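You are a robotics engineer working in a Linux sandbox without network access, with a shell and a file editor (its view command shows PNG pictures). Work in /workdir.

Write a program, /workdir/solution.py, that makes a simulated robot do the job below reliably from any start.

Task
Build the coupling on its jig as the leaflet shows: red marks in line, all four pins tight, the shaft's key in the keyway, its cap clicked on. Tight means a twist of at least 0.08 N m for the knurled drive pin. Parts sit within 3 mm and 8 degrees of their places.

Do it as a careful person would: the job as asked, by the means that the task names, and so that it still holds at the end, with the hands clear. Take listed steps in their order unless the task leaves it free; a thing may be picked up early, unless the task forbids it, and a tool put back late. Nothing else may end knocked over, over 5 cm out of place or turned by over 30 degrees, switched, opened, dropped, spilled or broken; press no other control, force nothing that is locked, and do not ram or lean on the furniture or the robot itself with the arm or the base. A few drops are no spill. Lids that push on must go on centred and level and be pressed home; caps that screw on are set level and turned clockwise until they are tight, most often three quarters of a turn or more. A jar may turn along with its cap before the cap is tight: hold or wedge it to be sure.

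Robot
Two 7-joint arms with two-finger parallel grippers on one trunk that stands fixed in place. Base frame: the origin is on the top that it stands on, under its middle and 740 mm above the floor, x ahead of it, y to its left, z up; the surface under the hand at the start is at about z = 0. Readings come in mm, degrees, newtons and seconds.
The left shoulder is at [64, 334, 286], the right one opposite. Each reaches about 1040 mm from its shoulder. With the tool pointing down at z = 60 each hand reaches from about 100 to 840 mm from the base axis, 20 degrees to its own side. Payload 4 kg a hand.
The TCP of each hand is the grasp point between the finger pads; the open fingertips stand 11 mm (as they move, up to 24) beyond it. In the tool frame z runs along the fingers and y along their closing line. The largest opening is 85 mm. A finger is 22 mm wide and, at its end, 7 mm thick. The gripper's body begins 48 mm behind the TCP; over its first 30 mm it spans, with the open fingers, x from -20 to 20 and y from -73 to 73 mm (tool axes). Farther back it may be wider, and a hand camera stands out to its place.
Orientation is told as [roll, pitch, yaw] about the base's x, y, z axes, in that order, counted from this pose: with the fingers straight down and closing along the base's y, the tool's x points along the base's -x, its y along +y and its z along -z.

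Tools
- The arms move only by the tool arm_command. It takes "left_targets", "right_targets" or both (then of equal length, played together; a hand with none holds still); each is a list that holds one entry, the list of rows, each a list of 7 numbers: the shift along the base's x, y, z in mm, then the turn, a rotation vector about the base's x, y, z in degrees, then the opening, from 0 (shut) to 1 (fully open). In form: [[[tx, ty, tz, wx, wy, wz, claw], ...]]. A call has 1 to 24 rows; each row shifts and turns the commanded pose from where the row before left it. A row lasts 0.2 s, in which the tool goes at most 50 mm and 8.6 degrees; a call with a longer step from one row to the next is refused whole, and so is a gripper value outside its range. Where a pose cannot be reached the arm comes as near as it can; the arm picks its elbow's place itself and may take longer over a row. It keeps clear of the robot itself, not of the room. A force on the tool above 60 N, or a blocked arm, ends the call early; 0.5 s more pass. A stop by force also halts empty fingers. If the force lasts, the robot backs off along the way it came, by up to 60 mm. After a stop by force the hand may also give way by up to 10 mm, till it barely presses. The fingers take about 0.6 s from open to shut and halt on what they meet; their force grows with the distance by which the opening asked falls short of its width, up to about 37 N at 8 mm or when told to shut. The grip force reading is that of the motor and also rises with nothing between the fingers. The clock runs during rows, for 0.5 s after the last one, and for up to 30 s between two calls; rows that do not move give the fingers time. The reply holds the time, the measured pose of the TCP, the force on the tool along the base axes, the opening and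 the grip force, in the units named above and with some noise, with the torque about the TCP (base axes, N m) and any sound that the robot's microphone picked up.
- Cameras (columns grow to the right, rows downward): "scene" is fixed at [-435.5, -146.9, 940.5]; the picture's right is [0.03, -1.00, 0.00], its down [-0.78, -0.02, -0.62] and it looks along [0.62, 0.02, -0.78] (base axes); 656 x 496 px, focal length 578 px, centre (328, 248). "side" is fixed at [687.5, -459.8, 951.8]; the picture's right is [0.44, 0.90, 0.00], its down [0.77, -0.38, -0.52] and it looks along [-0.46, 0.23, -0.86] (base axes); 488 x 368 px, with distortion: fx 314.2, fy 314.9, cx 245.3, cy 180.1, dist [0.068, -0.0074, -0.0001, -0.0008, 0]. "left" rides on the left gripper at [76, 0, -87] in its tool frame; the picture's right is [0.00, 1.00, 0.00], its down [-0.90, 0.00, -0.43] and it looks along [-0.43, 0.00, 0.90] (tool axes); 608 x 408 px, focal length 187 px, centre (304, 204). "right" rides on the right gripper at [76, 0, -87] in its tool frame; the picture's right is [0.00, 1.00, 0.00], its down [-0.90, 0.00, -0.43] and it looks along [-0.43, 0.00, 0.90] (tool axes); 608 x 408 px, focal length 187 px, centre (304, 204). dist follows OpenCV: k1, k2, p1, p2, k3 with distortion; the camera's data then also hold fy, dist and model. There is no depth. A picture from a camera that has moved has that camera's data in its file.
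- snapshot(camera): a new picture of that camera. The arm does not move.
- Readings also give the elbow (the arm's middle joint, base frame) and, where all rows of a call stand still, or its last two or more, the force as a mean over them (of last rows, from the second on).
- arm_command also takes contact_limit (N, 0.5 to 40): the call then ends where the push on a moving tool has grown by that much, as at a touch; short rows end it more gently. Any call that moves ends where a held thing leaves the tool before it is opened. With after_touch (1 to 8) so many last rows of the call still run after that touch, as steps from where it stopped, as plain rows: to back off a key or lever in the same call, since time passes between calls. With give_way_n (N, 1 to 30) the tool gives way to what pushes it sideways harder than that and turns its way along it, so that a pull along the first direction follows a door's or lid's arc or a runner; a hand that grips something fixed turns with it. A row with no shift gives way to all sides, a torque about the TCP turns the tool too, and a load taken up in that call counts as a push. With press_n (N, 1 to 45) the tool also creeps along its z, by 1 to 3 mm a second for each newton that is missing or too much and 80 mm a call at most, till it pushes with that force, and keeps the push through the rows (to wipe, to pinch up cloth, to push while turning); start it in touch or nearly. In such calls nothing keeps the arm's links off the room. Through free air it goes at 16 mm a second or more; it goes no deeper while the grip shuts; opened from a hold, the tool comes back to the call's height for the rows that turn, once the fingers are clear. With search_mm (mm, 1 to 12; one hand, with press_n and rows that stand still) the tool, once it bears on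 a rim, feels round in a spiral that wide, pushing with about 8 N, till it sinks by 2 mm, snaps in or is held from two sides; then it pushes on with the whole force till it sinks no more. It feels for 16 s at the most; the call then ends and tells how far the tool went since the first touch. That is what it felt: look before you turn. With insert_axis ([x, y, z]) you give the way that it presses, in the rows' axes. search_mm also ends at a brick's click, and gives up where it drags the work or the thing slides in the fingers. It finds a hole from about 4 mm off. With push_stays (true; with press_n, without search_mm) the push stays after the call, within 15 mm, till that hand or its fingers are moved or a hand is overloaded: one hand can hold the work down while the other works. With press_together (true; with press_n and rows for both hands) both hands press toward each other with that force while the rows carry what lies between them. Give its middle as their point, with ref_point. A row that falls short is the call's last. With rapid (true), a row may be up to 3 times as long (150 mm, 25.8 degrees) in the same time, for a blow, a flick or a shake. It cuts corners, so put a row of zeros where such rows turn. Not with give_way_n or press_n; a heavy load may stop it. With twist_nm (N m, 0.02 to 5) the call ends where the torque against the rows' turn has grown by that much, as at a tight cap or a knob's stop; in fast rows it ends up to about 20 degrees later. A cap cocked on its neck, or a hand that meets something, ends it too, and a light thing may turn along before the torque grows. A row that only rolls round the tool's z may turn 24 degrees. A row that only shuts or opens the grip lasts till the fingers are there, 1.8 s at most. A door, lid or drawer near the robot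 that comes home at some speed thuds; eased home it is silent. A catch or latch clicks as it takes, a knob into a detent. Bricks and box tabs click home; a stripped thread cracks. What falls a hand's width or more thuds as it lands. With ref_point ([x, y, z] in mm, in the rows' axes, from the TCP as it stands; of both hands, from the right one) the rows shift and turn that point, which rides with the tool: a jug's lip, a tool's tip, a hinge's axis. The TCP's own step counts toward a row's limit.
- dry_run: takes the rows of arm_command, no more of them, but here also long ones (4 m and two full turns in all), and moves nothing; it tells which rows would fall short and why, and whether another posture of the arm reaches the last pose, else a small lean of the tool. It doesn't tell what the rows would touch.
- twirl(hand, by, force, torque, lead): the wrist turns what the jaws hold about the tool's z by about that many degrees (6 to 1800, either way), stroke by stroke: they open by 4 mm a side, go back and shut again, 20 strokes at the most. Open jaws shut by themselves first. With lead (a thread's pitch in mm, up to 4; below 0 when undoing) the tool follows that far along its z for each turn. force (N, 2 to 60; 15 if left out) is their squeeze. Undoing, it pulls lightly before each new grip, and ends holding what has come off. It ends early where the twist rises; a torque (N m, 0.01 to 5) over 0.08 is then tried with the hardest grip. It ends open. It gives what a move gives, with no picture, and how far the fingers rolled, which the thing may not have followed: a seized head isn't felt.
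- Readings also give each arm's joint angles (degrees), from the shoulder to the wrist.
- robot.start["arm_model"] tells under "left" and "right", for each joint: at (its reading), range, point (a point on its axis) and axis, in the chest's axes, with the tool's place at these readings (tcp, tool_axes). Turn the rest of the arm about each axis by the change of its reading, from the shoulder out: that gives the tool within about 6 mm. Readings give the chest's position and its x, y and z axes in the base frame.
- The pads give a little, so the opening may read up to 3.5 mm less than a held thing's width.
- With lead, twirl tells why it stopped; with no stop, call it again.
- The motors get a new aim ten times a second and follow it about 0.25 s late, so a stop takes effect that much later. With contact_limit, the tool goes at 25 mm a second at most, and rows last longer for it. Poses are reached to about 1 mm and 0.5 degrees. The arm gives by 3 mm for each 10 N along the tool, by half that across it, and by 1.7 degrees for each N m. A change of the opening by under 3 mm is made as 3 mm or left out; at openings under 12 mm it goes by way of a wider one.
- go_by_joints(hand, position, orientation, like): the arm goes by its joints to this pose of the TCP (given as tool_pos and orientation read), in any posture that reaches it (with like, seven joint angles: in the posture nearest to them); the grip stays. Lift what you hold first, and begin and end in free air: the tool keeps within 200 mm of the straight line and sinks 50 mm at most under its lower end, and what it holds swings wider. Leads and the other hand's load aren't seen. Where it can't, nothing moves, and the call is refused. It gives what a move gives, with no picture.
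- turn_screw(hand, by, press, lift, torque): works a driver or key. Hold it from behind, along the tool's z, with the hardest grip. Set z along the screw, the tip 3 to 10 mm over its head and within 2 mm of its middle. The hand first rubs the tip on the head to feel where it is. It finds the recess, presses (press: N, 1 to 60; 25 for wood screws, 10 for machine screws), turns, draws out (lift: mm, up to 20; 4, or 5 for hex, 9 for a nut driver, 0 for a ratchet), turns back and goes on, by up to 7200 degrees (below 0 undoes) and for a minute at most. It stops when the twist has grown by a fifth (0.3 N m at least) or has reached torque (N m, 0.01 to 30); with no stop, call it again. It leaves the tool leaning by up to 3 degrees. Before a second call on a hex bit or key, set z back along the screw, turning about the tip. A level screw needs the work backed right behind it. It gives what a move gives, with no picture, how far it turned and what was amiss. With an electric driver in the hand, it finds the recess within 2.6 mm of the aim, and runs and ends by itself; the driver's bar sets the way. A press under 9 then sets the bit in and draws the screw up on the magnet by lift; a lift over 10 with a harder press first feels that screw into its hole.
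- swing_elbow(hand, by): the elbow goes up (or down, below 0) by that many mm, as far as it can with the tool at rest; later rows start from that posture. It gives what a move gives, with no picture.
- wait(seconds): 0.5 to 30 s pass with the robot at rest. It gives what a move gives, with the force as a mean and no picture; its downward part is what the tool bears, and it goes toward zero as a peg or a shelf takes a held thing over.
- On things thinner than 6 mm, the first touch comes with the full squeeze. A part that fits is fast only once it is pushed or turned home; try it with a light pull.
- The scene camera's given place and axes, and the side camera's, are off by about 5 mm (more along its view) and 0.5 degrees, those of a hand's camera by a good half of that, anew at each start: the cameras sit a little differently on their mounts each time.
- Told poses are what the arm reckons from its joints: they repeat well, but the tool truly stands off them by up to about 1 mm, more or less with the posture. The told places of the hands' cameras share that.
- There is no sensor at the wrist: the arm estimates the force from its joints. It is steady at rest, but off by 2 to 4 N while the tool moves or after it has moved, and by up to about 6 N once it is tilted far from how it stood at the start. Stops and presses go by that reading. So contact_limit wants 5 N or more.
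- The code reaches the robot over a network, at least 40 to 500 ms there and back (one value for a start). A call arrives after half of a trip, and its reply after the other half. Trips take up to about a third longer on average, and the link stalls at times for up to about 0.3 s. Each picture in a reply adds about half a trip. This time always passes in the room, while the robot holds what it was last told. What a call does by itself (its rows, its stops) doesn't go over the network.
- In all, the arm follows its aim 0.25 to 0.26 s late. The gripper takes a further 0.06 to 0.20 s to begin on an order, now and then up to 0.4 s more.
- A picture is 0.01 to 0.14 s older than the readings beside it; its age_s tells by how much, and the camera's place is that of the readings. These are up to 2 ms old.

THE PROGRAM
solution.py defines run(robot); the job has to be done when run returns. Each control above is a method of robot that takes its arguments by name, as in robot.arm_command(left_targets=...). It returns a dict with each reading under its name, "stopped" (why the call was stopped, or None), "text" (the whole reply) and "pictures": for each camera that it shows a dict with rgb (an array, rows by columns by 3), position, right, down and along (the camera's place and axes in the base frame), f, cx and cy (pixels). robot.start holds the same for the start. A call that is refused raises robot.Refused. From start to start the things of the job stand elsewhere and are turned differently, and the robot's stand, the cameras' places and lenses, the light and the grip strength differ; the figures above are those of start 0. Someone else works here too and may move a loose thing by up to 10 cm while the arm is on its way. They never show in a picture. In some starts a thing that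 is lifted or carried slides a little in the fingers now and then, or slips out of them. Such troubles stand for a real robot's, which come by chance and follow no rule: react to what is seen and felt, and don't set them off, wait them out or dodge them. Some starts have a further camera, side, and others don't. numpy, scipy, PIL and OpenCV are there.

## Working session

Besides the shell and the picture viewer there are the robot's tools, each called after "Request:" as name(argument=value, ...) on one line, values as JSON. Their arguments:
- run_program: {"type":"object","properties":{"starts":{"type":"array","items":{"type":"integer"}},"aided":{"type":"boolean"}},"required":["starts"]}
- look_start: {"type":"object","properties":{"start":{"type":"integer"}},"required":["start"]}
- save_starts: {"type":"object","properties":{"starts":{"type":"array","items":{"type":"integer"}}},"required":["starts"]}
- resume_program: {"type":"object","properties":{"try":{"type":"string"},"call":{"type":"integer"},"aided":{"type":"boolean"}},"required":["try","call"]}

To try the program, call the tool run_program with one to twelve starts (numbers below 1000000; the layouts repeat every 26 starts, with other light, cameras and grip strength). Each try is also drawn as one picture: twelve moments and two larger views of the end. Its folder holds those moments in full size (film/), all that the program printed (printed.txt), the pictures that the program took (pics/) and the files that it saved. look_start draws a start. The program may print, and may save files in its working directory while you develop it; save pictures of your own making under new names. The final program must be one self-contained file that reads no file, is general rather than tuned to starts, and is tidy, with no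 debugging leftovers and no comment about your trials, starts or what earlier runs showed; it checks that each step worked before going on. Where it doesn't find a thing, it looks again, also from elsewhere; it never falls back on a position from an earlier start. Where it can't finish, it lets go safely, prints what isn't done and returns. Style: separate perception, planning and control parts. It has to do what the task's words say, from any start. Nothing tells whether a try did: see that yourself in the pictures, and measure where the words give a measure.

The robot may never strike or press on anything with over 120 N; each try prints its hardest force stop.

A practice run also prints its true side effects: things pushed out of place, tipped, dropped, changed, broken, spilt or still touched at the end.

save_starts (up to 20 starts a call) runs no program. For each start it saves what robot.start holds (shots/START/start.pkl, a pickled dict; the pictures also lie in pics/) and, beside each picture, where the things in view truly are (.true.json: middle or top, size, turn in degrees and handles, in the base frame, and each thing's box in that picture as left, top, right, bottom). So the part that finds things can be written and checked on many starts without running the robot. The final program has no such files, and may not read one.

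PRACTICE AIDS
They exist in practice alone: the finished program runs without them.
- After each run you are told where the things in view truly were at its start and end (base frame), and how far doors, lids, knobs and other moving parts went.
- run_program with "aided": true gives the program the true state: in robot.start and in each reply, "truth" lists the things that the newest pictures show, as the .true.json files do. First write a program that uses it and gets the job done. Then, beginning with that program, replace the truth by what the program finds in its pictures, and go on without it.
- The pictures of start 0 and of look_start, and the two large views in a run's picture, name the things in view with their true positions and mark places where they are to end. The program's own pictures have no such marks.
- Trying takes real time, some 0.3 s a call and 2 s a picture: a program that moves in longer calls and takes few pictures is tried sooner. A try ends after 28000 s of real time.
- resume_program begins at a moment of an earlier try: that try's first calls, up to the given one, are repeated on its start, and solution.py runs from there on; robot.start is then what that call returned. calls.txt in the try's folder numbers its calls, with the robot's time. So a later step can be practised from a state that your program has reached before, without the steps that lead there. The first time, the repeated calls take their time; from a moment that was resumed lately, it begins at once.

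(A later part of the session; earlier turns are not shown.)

```bash
cd /workdir && cat src/55_grasp.py src/60_control.py
```

```text
@dataclass
class Grip:
    """One way of holding a part, with the tool poses that hold it so."""
    poses: np.ndarray
    width: float
    cost: float
    firm: bool = True  # good enough to fit the part with


@dataclass
class Transfer:
    part: Part
    seat: Seat
    pick: Reach  # the look, two poses on the way in, the grasp open and shut, two poses on the way up
    place: Reach  # the hover, half way down, the release, two poses on the way out
    start: np.ndarray  # the part's pose that this was planned for
    width: float
    opening: float
    cost: float

    @property
    def side(self):
        return self.pick.side

    @property
    def end(self):
        """The part's pose when the hand lets go of it."""
        return self.place.poses[2] @ np.linalg.inv(self.pick.poses[4]) @ self.start


LOOK_DISTANCE = 60.0
HOVER_HEIGHT = 16.0
LIFT_HEIGHT = 20.0
RELEASE_PLAY = 9.0


def pad_poses(point, depth, width, headings, lean):
    """Tool poses with level jaws that reach so deep below a point, the pads bearing there as broadly as they can."""
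    sine, cosine = abs(np.sin(np.radians(lean))), np.cos(np.radians(lean))
    aside = max(0.0, FINGER_HALF_WIDTH - depth / max(2 * sine, 1e-6))
    back = (depth - (FINGER_HALF_WIDTH - aside) * sine) / cosine
    poses = tool_pose((0, 0, 0), np.asarray(headings, float), lean)
    poses[:, :3, 3] = point - apply(poses, [(-np.sign(lean) * aside, 0.0, fingertip_reach(width) - back)])[:, 0]
    return poses


def standing_grips(part):
    """From above, round whichever end is up; last, aslant and so shallow that the part can be laid down."""
    kind, inverted = part.kind, part.tilt > 90.0
    frame = (part.reversed() if inverted else part).pose
    depth = min(kind.grip_depth / 2, 12.0)
    along = kind.length - kind.grip_depth + depth
    width = 2 * kind.radius_at(kind.length - along if inverted else along)
    headings = np.arange(0.0, 360.0, 7.5)
    grips = [Grip(frame @ pad_poses(along * UP, depth, width, headings, lean), width, abs(lean) / 8)
             for lean in (0, 12, -12, 25, -24, 38, -38, 50, 62)]
    if kind.length > kind.radius:
        aslant = pad_poses((max(kind.length - 11.0, 18.5), 0, 0), kind.radius - 2.0, width, [180], 45)
        grips.append(Grip(frame @ upright((0, 0, 0), headings) @ make_pose(axes=spin(1, -90.0)) @ aslant, width, 8.0))
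    return [grip for grip in grips if grip.width < FULL_OPENING]


def lying_grips(part):
    """Across the part near its top end; then, only to bring it into the open, elsewhere along it or by its ends."""
    kind, axis = part.kind, part.pose[:3, 2]
    level = make_pose(part.point(0.0), spin(2, azimuth_of(axis)) @ spin(1, part.tilt - 90.0))
    depth, top = min(kind.radius - 2.0, 10.5), max(kind.length - 11.0, 13.5)
    stances = [(0.0, 180, 45), (0.2, 180, 35), (0.5, 180, 55), (0.6, 180, 22), (0.8, 0, -18), (1.0, 0, 0), (1.6, 180, 0),
               (2.0, 0, 22), (2.0, 180, -18), (2.5, 0, 45), (3.0, 0, 60)]
    places = [(0.0, top, depth), (1.0, top + 5.0, depth - 2.0), (2.0, top + 11.0, depth - 2.0)]
    if kind.length > 40.0:
        places += [(2.5, 18.0, 3.0), (3.0, 8.0, 3.0), (3.5, 0.0, 3.0)]
    grips = []
    for place_cost, along, reach in places:
        width = 2 * kind.radius_at(along + FINGER_HALF_WIDTH - 4.0)
        grips += [Grip(level @ pad_poses((along, 0, 0), reach, width, [heading], lean), width, place_cost + cost,
                       firm=place_cost < 1.5) for cost, heading, lean in stances]
    for aside, lean in grid([0, -4, 4, -7, 7], [0, 15, -15, 30, 45]):
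        poses = pad_poses((kind.length / 2, aside, 0), 3.0 + abs(lean) / 15, kind.length, [90, -90], lean)
        if abs(aside) < 5.0 or lean == 0:
            grips += [Grip(level @ pose[None], kind.length, 2.0 + abs(aside) / 5 + abs(lean) / 20, False) for pose in poses]
    return [grip for grip in grips if grip.width < FULL_OPENING]


def grips_for(part):
    return lying_grips(part) if part.lying else standing_grips(part)


def seated_poses(seat, kind, hold):
    """All poses that count as that seat. A part that is to lie is rolled so that the hand is above it."""
    part = Part(kind, shifted(seat.pose, seat.short * UP))
    if part.lying:
        part.pose = part.pose @ upright((0, 0, 0), -azimuth_of(-hold[2, :3]))
    turns = np.arange(-seat.freedom, seat.freedom + 1.0, 15.0)
    return slid(part.pose, grid([0], [0], turns), upright(part.middle))


class TransferPlanner:
    """Chooses the arm, the grip and the postures that take a part to a seat."""

    PLAYS = ((20.0, 0.0), (12.0, 0.5), (7.0, 1.5), (4.5, 3.0))  # how much wider than the part the jaws open, and its cost
    AWKWARD = 6.5  # a transfer that costs more is better done in two

    def __init__(self, planner):
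        self.planner, self.station = planner, planner.station
        self.failed_grasps = []
        self.known_picks = {}

    def lift_of(self, part):
        """The shift that takes a part clear of what it lies in or against, and out from under the jig's flange."""
        spheres = part_spheres(part.kind, part.pose)
        outward = (spheres[:, :3] - self.station.jig[:3, 3]) * (1, 1, 0)
        under = FLANGE_RADIUS + 8.0 + spheres[:, 3] - np.linalg.norm(outward, axis=1)
        aside = max(under.max(), 0.0) * unit(outward[under.argmax()]) * (part.middle[2] < JIG_TOP - 15.0)
        shifts = aside + (LIFT_HEIGHT + np.arange(0.0, 70.0, 5.0))[:, None] * UP
        gaps = least_gap(self.planner.bench_solids([part]), spheres[:, :3] + shifts[:, None], spheres[:, 3])
        return shifts[np.argmax(gaps > -2.0)]

    def picks(self, side, part, grip, opening):
        key = side, grip.poses.tobytes(), opening
        if key not in self.known_picks:
            lift = self.lift_of(part)
            poses = np.stack([*(backed_off(grip.poses, d) for d in (LOOK_DISTANCE, 30.0, 12.0, 0.0)), grip.poses,
                              shifted(grip.poses, lift), shifted(grip.poses, lift + 30.0 * UP)], 1)
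            spheres = [hand_spheres(opening)] * 4 + [hand_spheres(grip.width)] * 3
            on_key = ramp(np.abs(grip.poses[:, :3, 1] @ part.pose[:3, 0]), 0.25, 0.7)
            costs = 4.0 * on_key * (part.kind is SHAFT and not part.lying)
            for failed in self.failed_grasps:
                alike = np.abs((grip.poses[:, :3, :3] * failed[:3, :3]).sum(1)).min(-1) > 0.9
                costs += 4.0 * alike * (np.linalg.norm(grip.poses[:, :3, 3] - failed[:3, 3], axis=-1) < 8.0)
            solids = self.planner.bench_solids([part])
            self.known_picks[key] = self.planner.reach(side, poses, spheres, solids, costs, limit=60)
        return self.known_picks[key]

    def places(self, side, part, seat, tools, hold, width, origins):
        hover = seat.entry - seat.short + (LIFT_HEIGHT if seat.on_bench else HOVER_HEIGHT)
        poses = np.stack([shifted(tools, hover * UP), shifted(tools, hover / 2 * UP), tools,
                          backed_off(tools, 20.0), backed_off(tools, 50.0)], 1)
        loaded = np.vstack([hand_spheres(width), part_spheres(part.kind, hold)])
        spheres = [loaded, hand_spheres(width)] + [hand_spheres(width + RELEASE_PLAY)] * 3
        return self.planner.reach(side, poses, spheres, self.planner.bench_solids([part]), 0.0, 60, origins)

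    def options(self, part, seat):
        """The transfers in one grip, as a stream in the order of the grips' costs."""
        steepest = 13.0 if not (part.lying or seat.on_bench) else 85.0
        trials = [(grip.cost + cost, grip, play) for grip in grips_for(part)
                  for play, cost in self.PLAYS if grip.firm or Part(part.kind, seat.pose).lying or not part.lying]
        for cost, grip, play in sorted(trials, key=lambda trial: trial[0]):
            holds = np.linalg.inv(grip.poses) @ part.pose
            tool = seated_poses(seat, part.kind, holds[0])[0] @ np.linalg.inv(holds[0])
            if -tool[2, 2] > np.cos(np.radians(steepest)):
                opening = min(grip.width + play, FULL_OPENING)
                yield cost, [Transfer(part, seat, pick, place, part.pose, grip.width, opening, cost + pick.cost + place.cost)
                             for side in SIDES for pick, place in self._paired(side, part, seat, grip, opening, holds)]

    def _paired(self, side, part, seat, grip, opening, holds):
        picks = self.picks(side, part, grip, opening)
        if not picks:
            return []
        hold = holds[picks[0].index]
        targets = seated_poses(seat, part.kind, hold)
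        if len(targets) > 1:
            places = self.places(side, part, seat, targets @ np.linalg.inv(hold), hold, grip.width, picks[0].joints)
            return [(picks[0], place) for place in places[:1]]
        tools = targets[0] @ np.linalg.inv(holds[[pick.index for pick in picks]])
        places = self.places(side, part, seat, tools, hold, grip.width, [pick.joints for pick in picks])
        return [(picks[place.index], place) for place in places]

    def direct(self, part, seat):
        """The best transfer in one grip, or None."""
        best = None
        for cost, transfers in self.options(part, seat):
            best = cheapest([best, *transfers])
            if best and best.cost < cost + 2.4:
                break
        return best

    def free_spots(self, part):
        """Clear places on the bench, those that suit both arms first."""
        planner, jig = self.planner, self.station.jig
        spots = apply(jig, grid(np.arange(-200, 201, 20), np.arange(-400, 401, 20), [0]))
        solids = planner.bench_solids([part]) + planner.furniture() + MAST
        room = least_gap(solids, spots[:, None] + 5 * UP, np.zeros(1), 200.0) - max(part.kind.radius, 25.0)
        spans = np.array([np.linalg.norm(spots - model.base, axis=1) for model in planner.models.values()])
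        costs = (((spans - 470) / 200) ** 4).sum(0) + 3 * np.maximum(0, 1 - room / 60) ** 2
        costs += np.linalg.norm(spots - part.middle, axis=1) / 300.0
        chosen = []
        for k in np.argsort(costs):
            if room[k] > 15 and spans[:, k].min() > 150 and all(np.linalg.norm(spots[k] - s) > 70 for s in chosen):
                chosen.append(spots[k])
        return chosen[:10]

    def cost_after(self, first, seat):
        """What it would cost to take a part on to a seat from where a transfer leaves it."""
        first.part.pose = first.end
        second = self.direct(first.part, seat)
        first.part.pose = first.start
        return second.cost if second else np.inf

    def staged(self, part, seat, most):
        """A transfer to a spot on the bench from which the part goes to its seat, each costing less than most; or None."""
        for spot in self.free_spots(part):
            first = self.direct(part, Seat(resting_pose(part.kind, spot, 0.0), on_bench=True))
            if first and first.cost < most and self.cost_after(first, seat) < most:
                return first
        return None

    def laid_down(self, part):
        """A transfer that lays the part on its side in the open, in such a way that it can be stood up there; or None."""
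        for spot in self.free_spots(part):
            stand = Seat(resting_pose(part.kind, spot, 0.0), on_bench=True)
            for turn in (0.0, 90.0, -90.0, 180.0):
                pose = lying_pose(part.kind, spot + part.kind.radius * UP, azimuth_of(spot - self.station.jig[:3, 3]) + turn)
                first = self.direct(part, Seat(pose, freedom=30.0, on_bench=True))
                if first and np.isfinite(self.cost_after(first, stand)):
                    return first
        return None

    def either_end(self, part, plan):
        """What a plan gives for the part, or for it end for end where that makes no difference."""
        transfer = plan(part)
        if part.kind.reversible and part.lying and (transfer is None or transfer.cost > self.AWKWARD):
            part.pose = part.reversed().pose
            transfer = cheapest([transfer, plan(part)])
            part.pose = transfer.start if transfer else part.pose
        return transfer

    def hemmed_in(self, part):
        """Whether the hand would find no room at the part once the flange and the pins are on the jig."""
        station, listed = self.station, self.station.parts
        station.parts = [Part(kind, seat_on(station.jig, kind, place).pose) for kind in (FLANGE, PIN)
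                         for place in station.free_places(kind)]
        self.known_picks = {}
        room = any(self.picks(side, part, grip, grip.width + 12.0) for grip in grips_for(part) for side in SIDES)
        station.parts, self.known_picks = listed, {}
        return not room

    def choose(self, parts, seat, ready):
        """How one of the parts gets to the seat, or at least nearer to it; None if there is no way."""
        self.known_picks = {}
        strays = [part for part in parts if not ready(part)]
        best = cheapest(self.direct(part, seat) for part in parts if ready(part))
        if best and best.cost < self.AWKWARD and not strays:
            return best
        most = best.cost - 2.0 if best and not strays else np.inf
        plans = [(part, lambda p: self.staged(p, seat, most)) for part in strays or parts]
        plans += [(part, self.laid_down) for part in strays if part.kind not in (FLANGE, PIN)]
        return next(filter(None, (self.either_end(part, plan) for part, plan in plans)), best)


def cheapest(ways):
    return min(filter(None, ways), key=lambda way: way.cost, default=None)


# ======================================================================================
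# Control
# ======================================================================================

class Trouble(Exception):
    """A step did not go as planned."""


class Arms:
    """Moves the arms, keeps their last readings and takes pictures."""

    def __init__(self, robot, planner):
        self.robot, self.planner = robot, planner
        self.reading = robot.start
        self.opening = {side: FULL_OPENING for side in SIDES}
        self.load = {side: np.zeros((0, 4)) for side in SIDES}
        self.resting = set()
        self.sounds = []
        self.camera_fix = {side: np.eye(4) for side in SIDES}

    def call(self, control, **arguments):
        self.reading = getattr(self.robot, control)(**arguments)
        self.sounds += [line for line in self.reading["text"].splitlines() if line.startswith("heard")]
        for side in SIDES:
            self.planner.joints[side] = np.array(self.reading[f"{side}_joint angles"], float)
        return self.reading

    def pose(self, side):
        axes = Rotation.from_euler("xyz", self.reading[f"{side}_orientation"], degrees=True).as_matrix()
        return make_pose(self.reading[f"{side}_tool_pos"], axes @ TOOL_DOWN)

    def width(self, side):
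        return self.reading[f"{side}_grip_width"]

    def spheres(self, side):
        return np.vstack([hand_spheres(self.width(side)), self.load[side]])

    def view_of(self, camera, picture):
        view = View(camera, picture, self.planner.robot_spheres({side: self.spheres(side) for side in SIDES}))
        view.pose = view.told @ self.camera_fix.get(camera, np.eye(4))
        if self.planner.station.leaflet is not None:
            view.hide_block(self.planner.leaflet(5.0))
        return view

    def look(self, camera):
        return self.view_of(camera, self.robot.snapshot(camera=camera)["pictures"][camera])

    def rows(self, side, steps, **options):
        """Plays steps of (shift, turn); tells why they were stopped, if they were."""
        claw = self.opening[side] / FULL_OPENING
        rows = [[*map(float, step), claw] for step in steps]
        for first in range(0, len(rows), 24):
            if self.call("arm_command", **{f"{side}_targets": [rows[first:first + 24]]}, **options)["stopped"]:
                break
        return self.reading["stopped"]

    def move(self, side, target, speed=100.0, **options):
        """A straight move that starts and ends gently."""
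        pose = self.pose(side)
        step = np.concatenate([target[:3, 3] - pose[:3, 3], turn_between(pose, target)])
        count = int(max(np.linalg.norm(step[:3]) / (0.2 * speed), np.linalg.norm(step[3:]) / 5.0)) + 2
        shares = np.linspace(0, 1, count + 1)
        shares = np.diff(shares - 0.5 * np.sin(2 * np.pi * shares) / (2 * np.pi))
        return self.rows(side, [*(shares[:, None] * step), np.zeros(6)], **options)

    def settle(self, side, target):
        """Takes out what is left between the tool and a pose that it has just gone to."""
        pose = self.pose(side)
        shift, turn = target[:3, 3] - pose[:3, 3], turn_between(pose, target)
        if np.linalg.norm(shift) > 0.6 or np.linalg.norm(turn) > 0.5:
            self.move(side, target, 25.0)

    def feel_toward(self, side, target, speed=25.0, limit=7.0):
        """Goes toward a pose until something is touched; tells how far short of it the tool is.

        The force reading drifts while the arm moves, so a first stop is tried once more, a little harder."""
        for force in (limit, limit + 4.0):
            self.move(side, target, speed, contact_limit=force)
            short = np.linalg.norm(target[:3, 3] - self.pose(side)[:3, 3])
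            if short < 2.5 or self.width(side) < 2.0:
                break
        return short

    def set_opening(self, side, opening):
        self.opening[side] = float(np.clip(opening, 0.0, FULL_OPENING))
        self.rows(side, np.zeros((2, 6)))

    def find_way(self, side, start, goal):
        """The postures that lead from one to another with the most clearance to be had, or None."""
        hand, load = hand_spheres(self.width(side)), self.load[side]
        searches = (PathSearch(self.planner, side, start, goal, hand, load, clearance).find()
                    for clearance in ((9.0, 4.0) if len(load) else (20.0, 10.0, 4.0)))
        return next((path for path in searches if path is not None), None)

    def travel(self, side, goal, path=None):
        """Takes the arm through free air to a posture, the other arm having made room."""
        self.rest(other_side(side))
        self.resting.discard(side)
        self._travel_alone(side, goal, path)

    def rest(self, side):
        if side not in self.resting:
            self._travel_alone(side, self.planner.rest[side])
            self.resting.add(side)

    def _travel_alone(self, side, goal, path=None):
        for _ in range(3):
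            path = path or self.find_way(side, self.planner.joints[side], goal)
            if path is not None and all(self._swing(side, joints) for joints in path):
                return
            path = None
        raise Trouble(f"no clear way for the {side} arm")

    def _swing(self, side, joints, halvings=3):
        """One straight joint move, taken in halves where the robot refuses it whole."""
        pose = self.planner.models[side].forward(joints)
        angles = Rotation.from_matrix(pose[:3, :3] @ TOOL_DOWN).as_euler("xyz", degrees=True)
        try:
            self.call("go_by_joints", hand=side, position=pose[:3, 3].tolist(), orientation=angles.tolist(),
                      like=joints.tolist())
        except self.robot.Refused:
            middle = (self.planner.joints[side] + joints) / 2
            return halvings > 0 and all(self._swing(side, goal, halvings - 1) for goal in (middle, joints))
        if self.reading["stopped"]:
            raise Trouble(f"the {side} arm was stopped on its way: {self.reading['stopped']}")
        return True
```

```bash
cd /workdir && cat src/70_look.py
```

```text
class Eyes:
    """Carries the hand cameras about and keeps what is known of the station up to date."""

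    SURVEYS = (grid([-110, 130], [-400, -140, 120, 380], [0]), grid([-190, 10, 210], [-520, -260, 0, 260, 520], [0]))
    SURVEY_AIM = (35, 0, 230)
    # Views of the jig as (turn about it, distance, lean).
    ROUND_TRIP = ((-135, 85, 0), (-45, 85, 0), (0, 85, 45), (0, 220, 0), (45, 85, 0), (135, 85, 0), (135, 85, -30))

    def __init__(self, arms):
        self.arms, self.planner, self.station = arms, arms.planner, arms.planner.station
        self.jig_as_seen = {}

    def find_station(self):
        """Finds the jig, the leaflet and the wall; the hands turn to look about if that is needed."""
        arms, station = self.arms, self.station
        views = [arms.view_of(camera, picture) for camera, picture in arms.reading["pictures"].items()]
        sweeps = {side: 80.0 * np.sign(self.planner.joints[side][6] * self.planner.models[side].signs[6]) for side in SIDES}
        for least, rise in ((0.45, 40.0), (0.45, 0.0), (0.25, 0.0), (0.25, None)):
            jig_score, jig = find_jig(views)
            leaflet_score, leaflet = find_leaflet(views, jig)
            if min(jig_score, leaflet_score) > least:
                station.jig, station.leaflet, station.wall = jig, leaflet, find_back_wall(views, jig)
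                return
            for side in SIDES if rise is not None else ():
                arms.move(side, shifted(arms.pose(side), rise * UP))
                pose = arms.pose(side)
                arms.move(side, make_pose(pose[:3, 3], spin(2, sweeps[side]) @ pose[:3, :3]))
                views.append(arms.look(side))
        raise Trouble("the jig was not found")

    def viewpoint(self, target, aim, sides=SIDES, heading=None, lean=0.0):
        ways = [self.planner.viewpoint(side, target, aim, self.arms.spheres(side), heading, lean) for side in sides]
        return min(filter(None, ways), key=lambda way: way.cost, default=None)

    def look_from(self, way):
        self.arms.travel(way.side, way.joints)
        return self.arms.look(way.side)

    def calibrate(self, side):
        """Finds how the hand camera truly sits, by looking at the jig from all round."""
        top, views = self.station.jig[:3, 3] + JIG_TOP * UP, []
        heading = azimuth_of(top - self.planner.models[side].base)
        for turn, distance, lean in self.ROUND_TRIP:
            way = self.viewpoint(top, (0, 0, distance), [side], heading + turn, lean)
            if way:
                views.append(self.look_from(way))
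        fix, jig, match = calibrate_camera(views, self.station.jig)
        if len(views) < 3 or match < 0.4:
            raise Trouble(f"the {side} camera did not make out the jig")
        self.arms.camera_fix[side] = fix
        self.station.jig = self.jig_as_seen[side] = jig
        return views

    def survey(self, targets):
        """Both arms look over their share of these places."""
        shares, views = {side: [] for side in SIDES}, []
        for target in targets:
            way = self.viewpoint(target, self.SURVEY_AIM)
            if way:
                shares[way.side].append(target)
        for side in sorted(SIDES, key=lambda s: np.linalg.norm(self.planner.models[s].base - self.station.jig[:3, 3])):
            if side not in self.jig_as_seen:
                views += self.calibrate(side)
            while shares[side]:
                here = self.arms.pose(side)[:3, 3]
                shares[side].sort(key=lambda target: -np.linalg.norm(target - here))
                way = self.viewpoint(shares[side].pop(), self.SURVEY_AIM, [side])
                if way:
                    views.append(self.look_from(way))
        return views

    def take_stock(self):
        """Lists the loose parts, looking from more places if some are not seen at first."""
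        station, views = self.station, []
        for targets in self.SURVEYS:
            views += self.survey(apply(station.jig, targets))
            found = list_parts(views, station)
            if len(found) == sum(kind.count for kind in KINDS):
                break
        station.parts = [part for part in found if in_the_open(station, part)]
        for part in found:
            if not in_the_open(station, part) and not self.inspect(part.kind, part.middle):
                station.lost.append(part)
        for kind in KINDS:
            unseen = kind.count - sum(part.kind is kind for part in found)
            station.lost += [Part(kind, station.jig) for _ in range(unseen)]
        station.surveyed = True

    def look_round(self, target, distance, sides=SIDES):
        """Close views of a point from all sides, by one arm as far as it can."""
        views = []
        for heading in (0.0, 90.0, 180.0, 270.0):
            way = self.viewpoint(target, (0, 0, distance), sides, heading, -10.0)
            if way:
                views.append(self.look_from(way))
                sides = [way.side]
        return views

    def inspect(self, kind, place):
        """Looks closely for a part that lies about a place in any way, and lists it; tells whether it is there."""
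        views = self.look_round(place * (1, 1, 0) + 12.0 * UP, 90.0 + kind.radius)
        return (self.list_stray(views, kind, fit_stray, place * (1, 1, 0) + 26.0 * UP, (24.0, 24.0, 24.0))
                or kind in (SHAFT, SPIGOT) and self.list_stray(views, kind, fit_standing, place))

    def list_stray(self, views, kind, finder, *where):
        station, solids = self.station, self.planner.known_solids() + [FLOOR]
        sureness, part = finder(views, kind, *where, solids) if views else (0.0, None)
        if sureness < 0.2:
            return False
        if kind is SHAFT and part.lying:
            part = max(part, part.reversed(), key=lambda end: key_step(views, end))
        elif kind is SHAFT:
            turn_to_key(views, part, solids)
        if in_the_open(station, part):
            settle_stray(views, part, solids)
        station.parts.append(part)
        return True

    def list_seated(self, views, kind):
        """Lists a part that has dropped into a free seat of its own; tells whether there is one."""
        for place in self.station.free_places(kind) if views else ():
            part = Part(kind, seated_pose(self.jig_as_seen[views[0].name], kind, place))
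            if shows_in_seat(views, part, self.planner.known_solids()):
                part.fitted = kind is not CAP and (kind is not FLANGE or self.marks_in_line(views, part))
                self.station.parts.append(part)
                return True
        return False

    def check_seat(self, side, part):
        """Looks at a part that this arm has just put in its seat; one that does not show there counts as lost."""
        views = self.look_round(self.station.coupling_top(), 110.0, [side])
        if views and not shows_in_seat(views, part, self.planner.known_solids([part])):
            self.station.lost.append(part)
            raise Trouble(f"the {part.kind.name} does not show in its seat")

    def search(self, lost):
        """Looks for a part near where it was last seen, on the coupling, and then all over the bench."""
        station, kind, views, tried = self.station, lost.kind, [], []
        last, top = lost.middle * (1, 1, 0), station.coupling_top()
        close = self.look_round(top, 110.0) if np.linalg.norm((last - top)[:2]) < 150.0 else []
        if self.list_seated(close, kind):
            return True
        rounds = [(260.0, last + circle(90.0, 0.0, 4)), *((800.0, apply(station.jig, t)) for t in self.SURVEYS)]
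        for half_size, targets in rounds:
            views += [hide_listed(view, station) for view in self.survey(targets)]
            for spot in unexplained_spots(views, station, kind, last, half_size) if views else ():
                if all(np.linalg.norm(spot - other) > 15.0 for other in tried):
                    tried.append(spot)
                    if self.inspect(kind, spot):
                        return True
            level = station.jig[:3, 3] + (JIG_TOP + (SEATS[FLANGE][0] + FLANGE.length) * (kind is SHAFT)) * UP
            if kind in (SPIGOT, SHAFT) and self.list_stray(close, kind, fit_on_metal, level):
                return True
            if self.list_stray(close, kind, fit_stray, top, (60.0, 60.0, 36.0)):
                return True
            close = []
        return False

    def find_lost(self):
        station = self.station
        while station.lost:
            station.parts = [part for part in station.parts if part is not station.lost[0]]
            station.surveyed = False
            found = self.search(station.lost[0])
            station.surveyed = True
            print(f"The {station.lost.pop(0).kind.name} was {'found again' if found else 'not found'}.")

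    def confirm(self, side, part):
        """Sets a loose part's pose by a close look, which it gives."""
        station, view, solids = self.station, self.arms.look(side), self.planner.bench_solids([part])
        seen = Part(part.kind, part.pose)
        share = refine_part([view], seen, solids)
        if share < 0.55 and not part.at_rest and shows_colours(view, part):
            return view
        if share < 0.55:
            others = [other for other in station.parts if other is not part]
            for _, near in find_parts([view], station, part.middle, 130, 1.5, [part.kind], 0.25):
                if in_the_open(station, near) and not any(overlap(near, other) for other in others):
                    near_share = refine_part([view], near, solids)
                    if near_share > share + 0.1:
                        share, seen = near_share, near
        if share < 0.36:
            station.lost.append(part)
            raise Trouble(f"the {part.kind.name} is not where it was")
        part.pose = seen.pose
        return view

    def study_key(self, shaft):
        """Walks round the standing shaft until its key faces the camera; tells whether the key was seen."""
        heading, seen = None, False
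        for _ in range(8):
            way = self.viewpoint(shaft.middle - 24.0 * UP, (0, 0, 125), heading=heading, lean=-15.0)
            if way is None:
                break
            self.arms.travel(way.side, way.joints)
            view = self.confirm(way.side, shaft)
            camera = azimuth_of(view.pose[:3, 3] - shaft.middle)
            if turn_to_key([view], shaft, self.planner.bench_solids([shaft])):
                heading = azimuth_of(shaft.pose[:3, 0])
                if seen or abs(wrap(camera - heading)) < 30.0:
                    return True
                seen = True
            elif seen:
                break
            else:
                heading = (camera if heading is None else heading) + 70.0
        return seen

    def marks_in_line(self, views, flange):
        """Sets the seated flange's turn by its red mark and its holes; tells whether it is in line with the jig's mark."""
        marked = Part(FLANGE, flange.pose)
        if turn_to_mark(views, marked) > 0.3:
            flange.pose = marked.pose
        refine_part(views, flange, [])
        return abs(wrap(azimuth_of(flange.pose[:3, 0]) - azimuth_of(self.station.jig[:3, 0]))) < 4.0

    def see_coupling(self, side):
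        """The jig's frame as this arm's camera finds it now; once the flange is on, its holes are what counts."""
        view = self.arms.look(side)
        solids = [solid for part in self.station.fitted() if part.kind is not FLANGE for solid in part_solids(part, 0.5)]
        jig = self.jig_as_seen[side]
        for flange in self.station.fitted(FLANGE):
            guess = upright((*jig[:2, 3], flange.pose[2, 3]), azimuth_of(flange.pose[:3, 0]))
            share, pose = fit_edges([view], FLANGE, guess, solids, 2.0, 15.0)
            if share < 0.3:
                self.station.lost.append(flange)
                raise Trouble("the flange does not seem to sit as it did")
            flange.pose = pose if share > 0.4 else guess
            return shifted(flange.pose, -flange.pose[2, 3] * UP)
        share, pose = fit_edges([view], JIG, jig, solids, 2.0, 2.5)
        self.jig_as_seen[side] = pose if share > 0.4 else jig
        return self.jig_as_seen[side]
```

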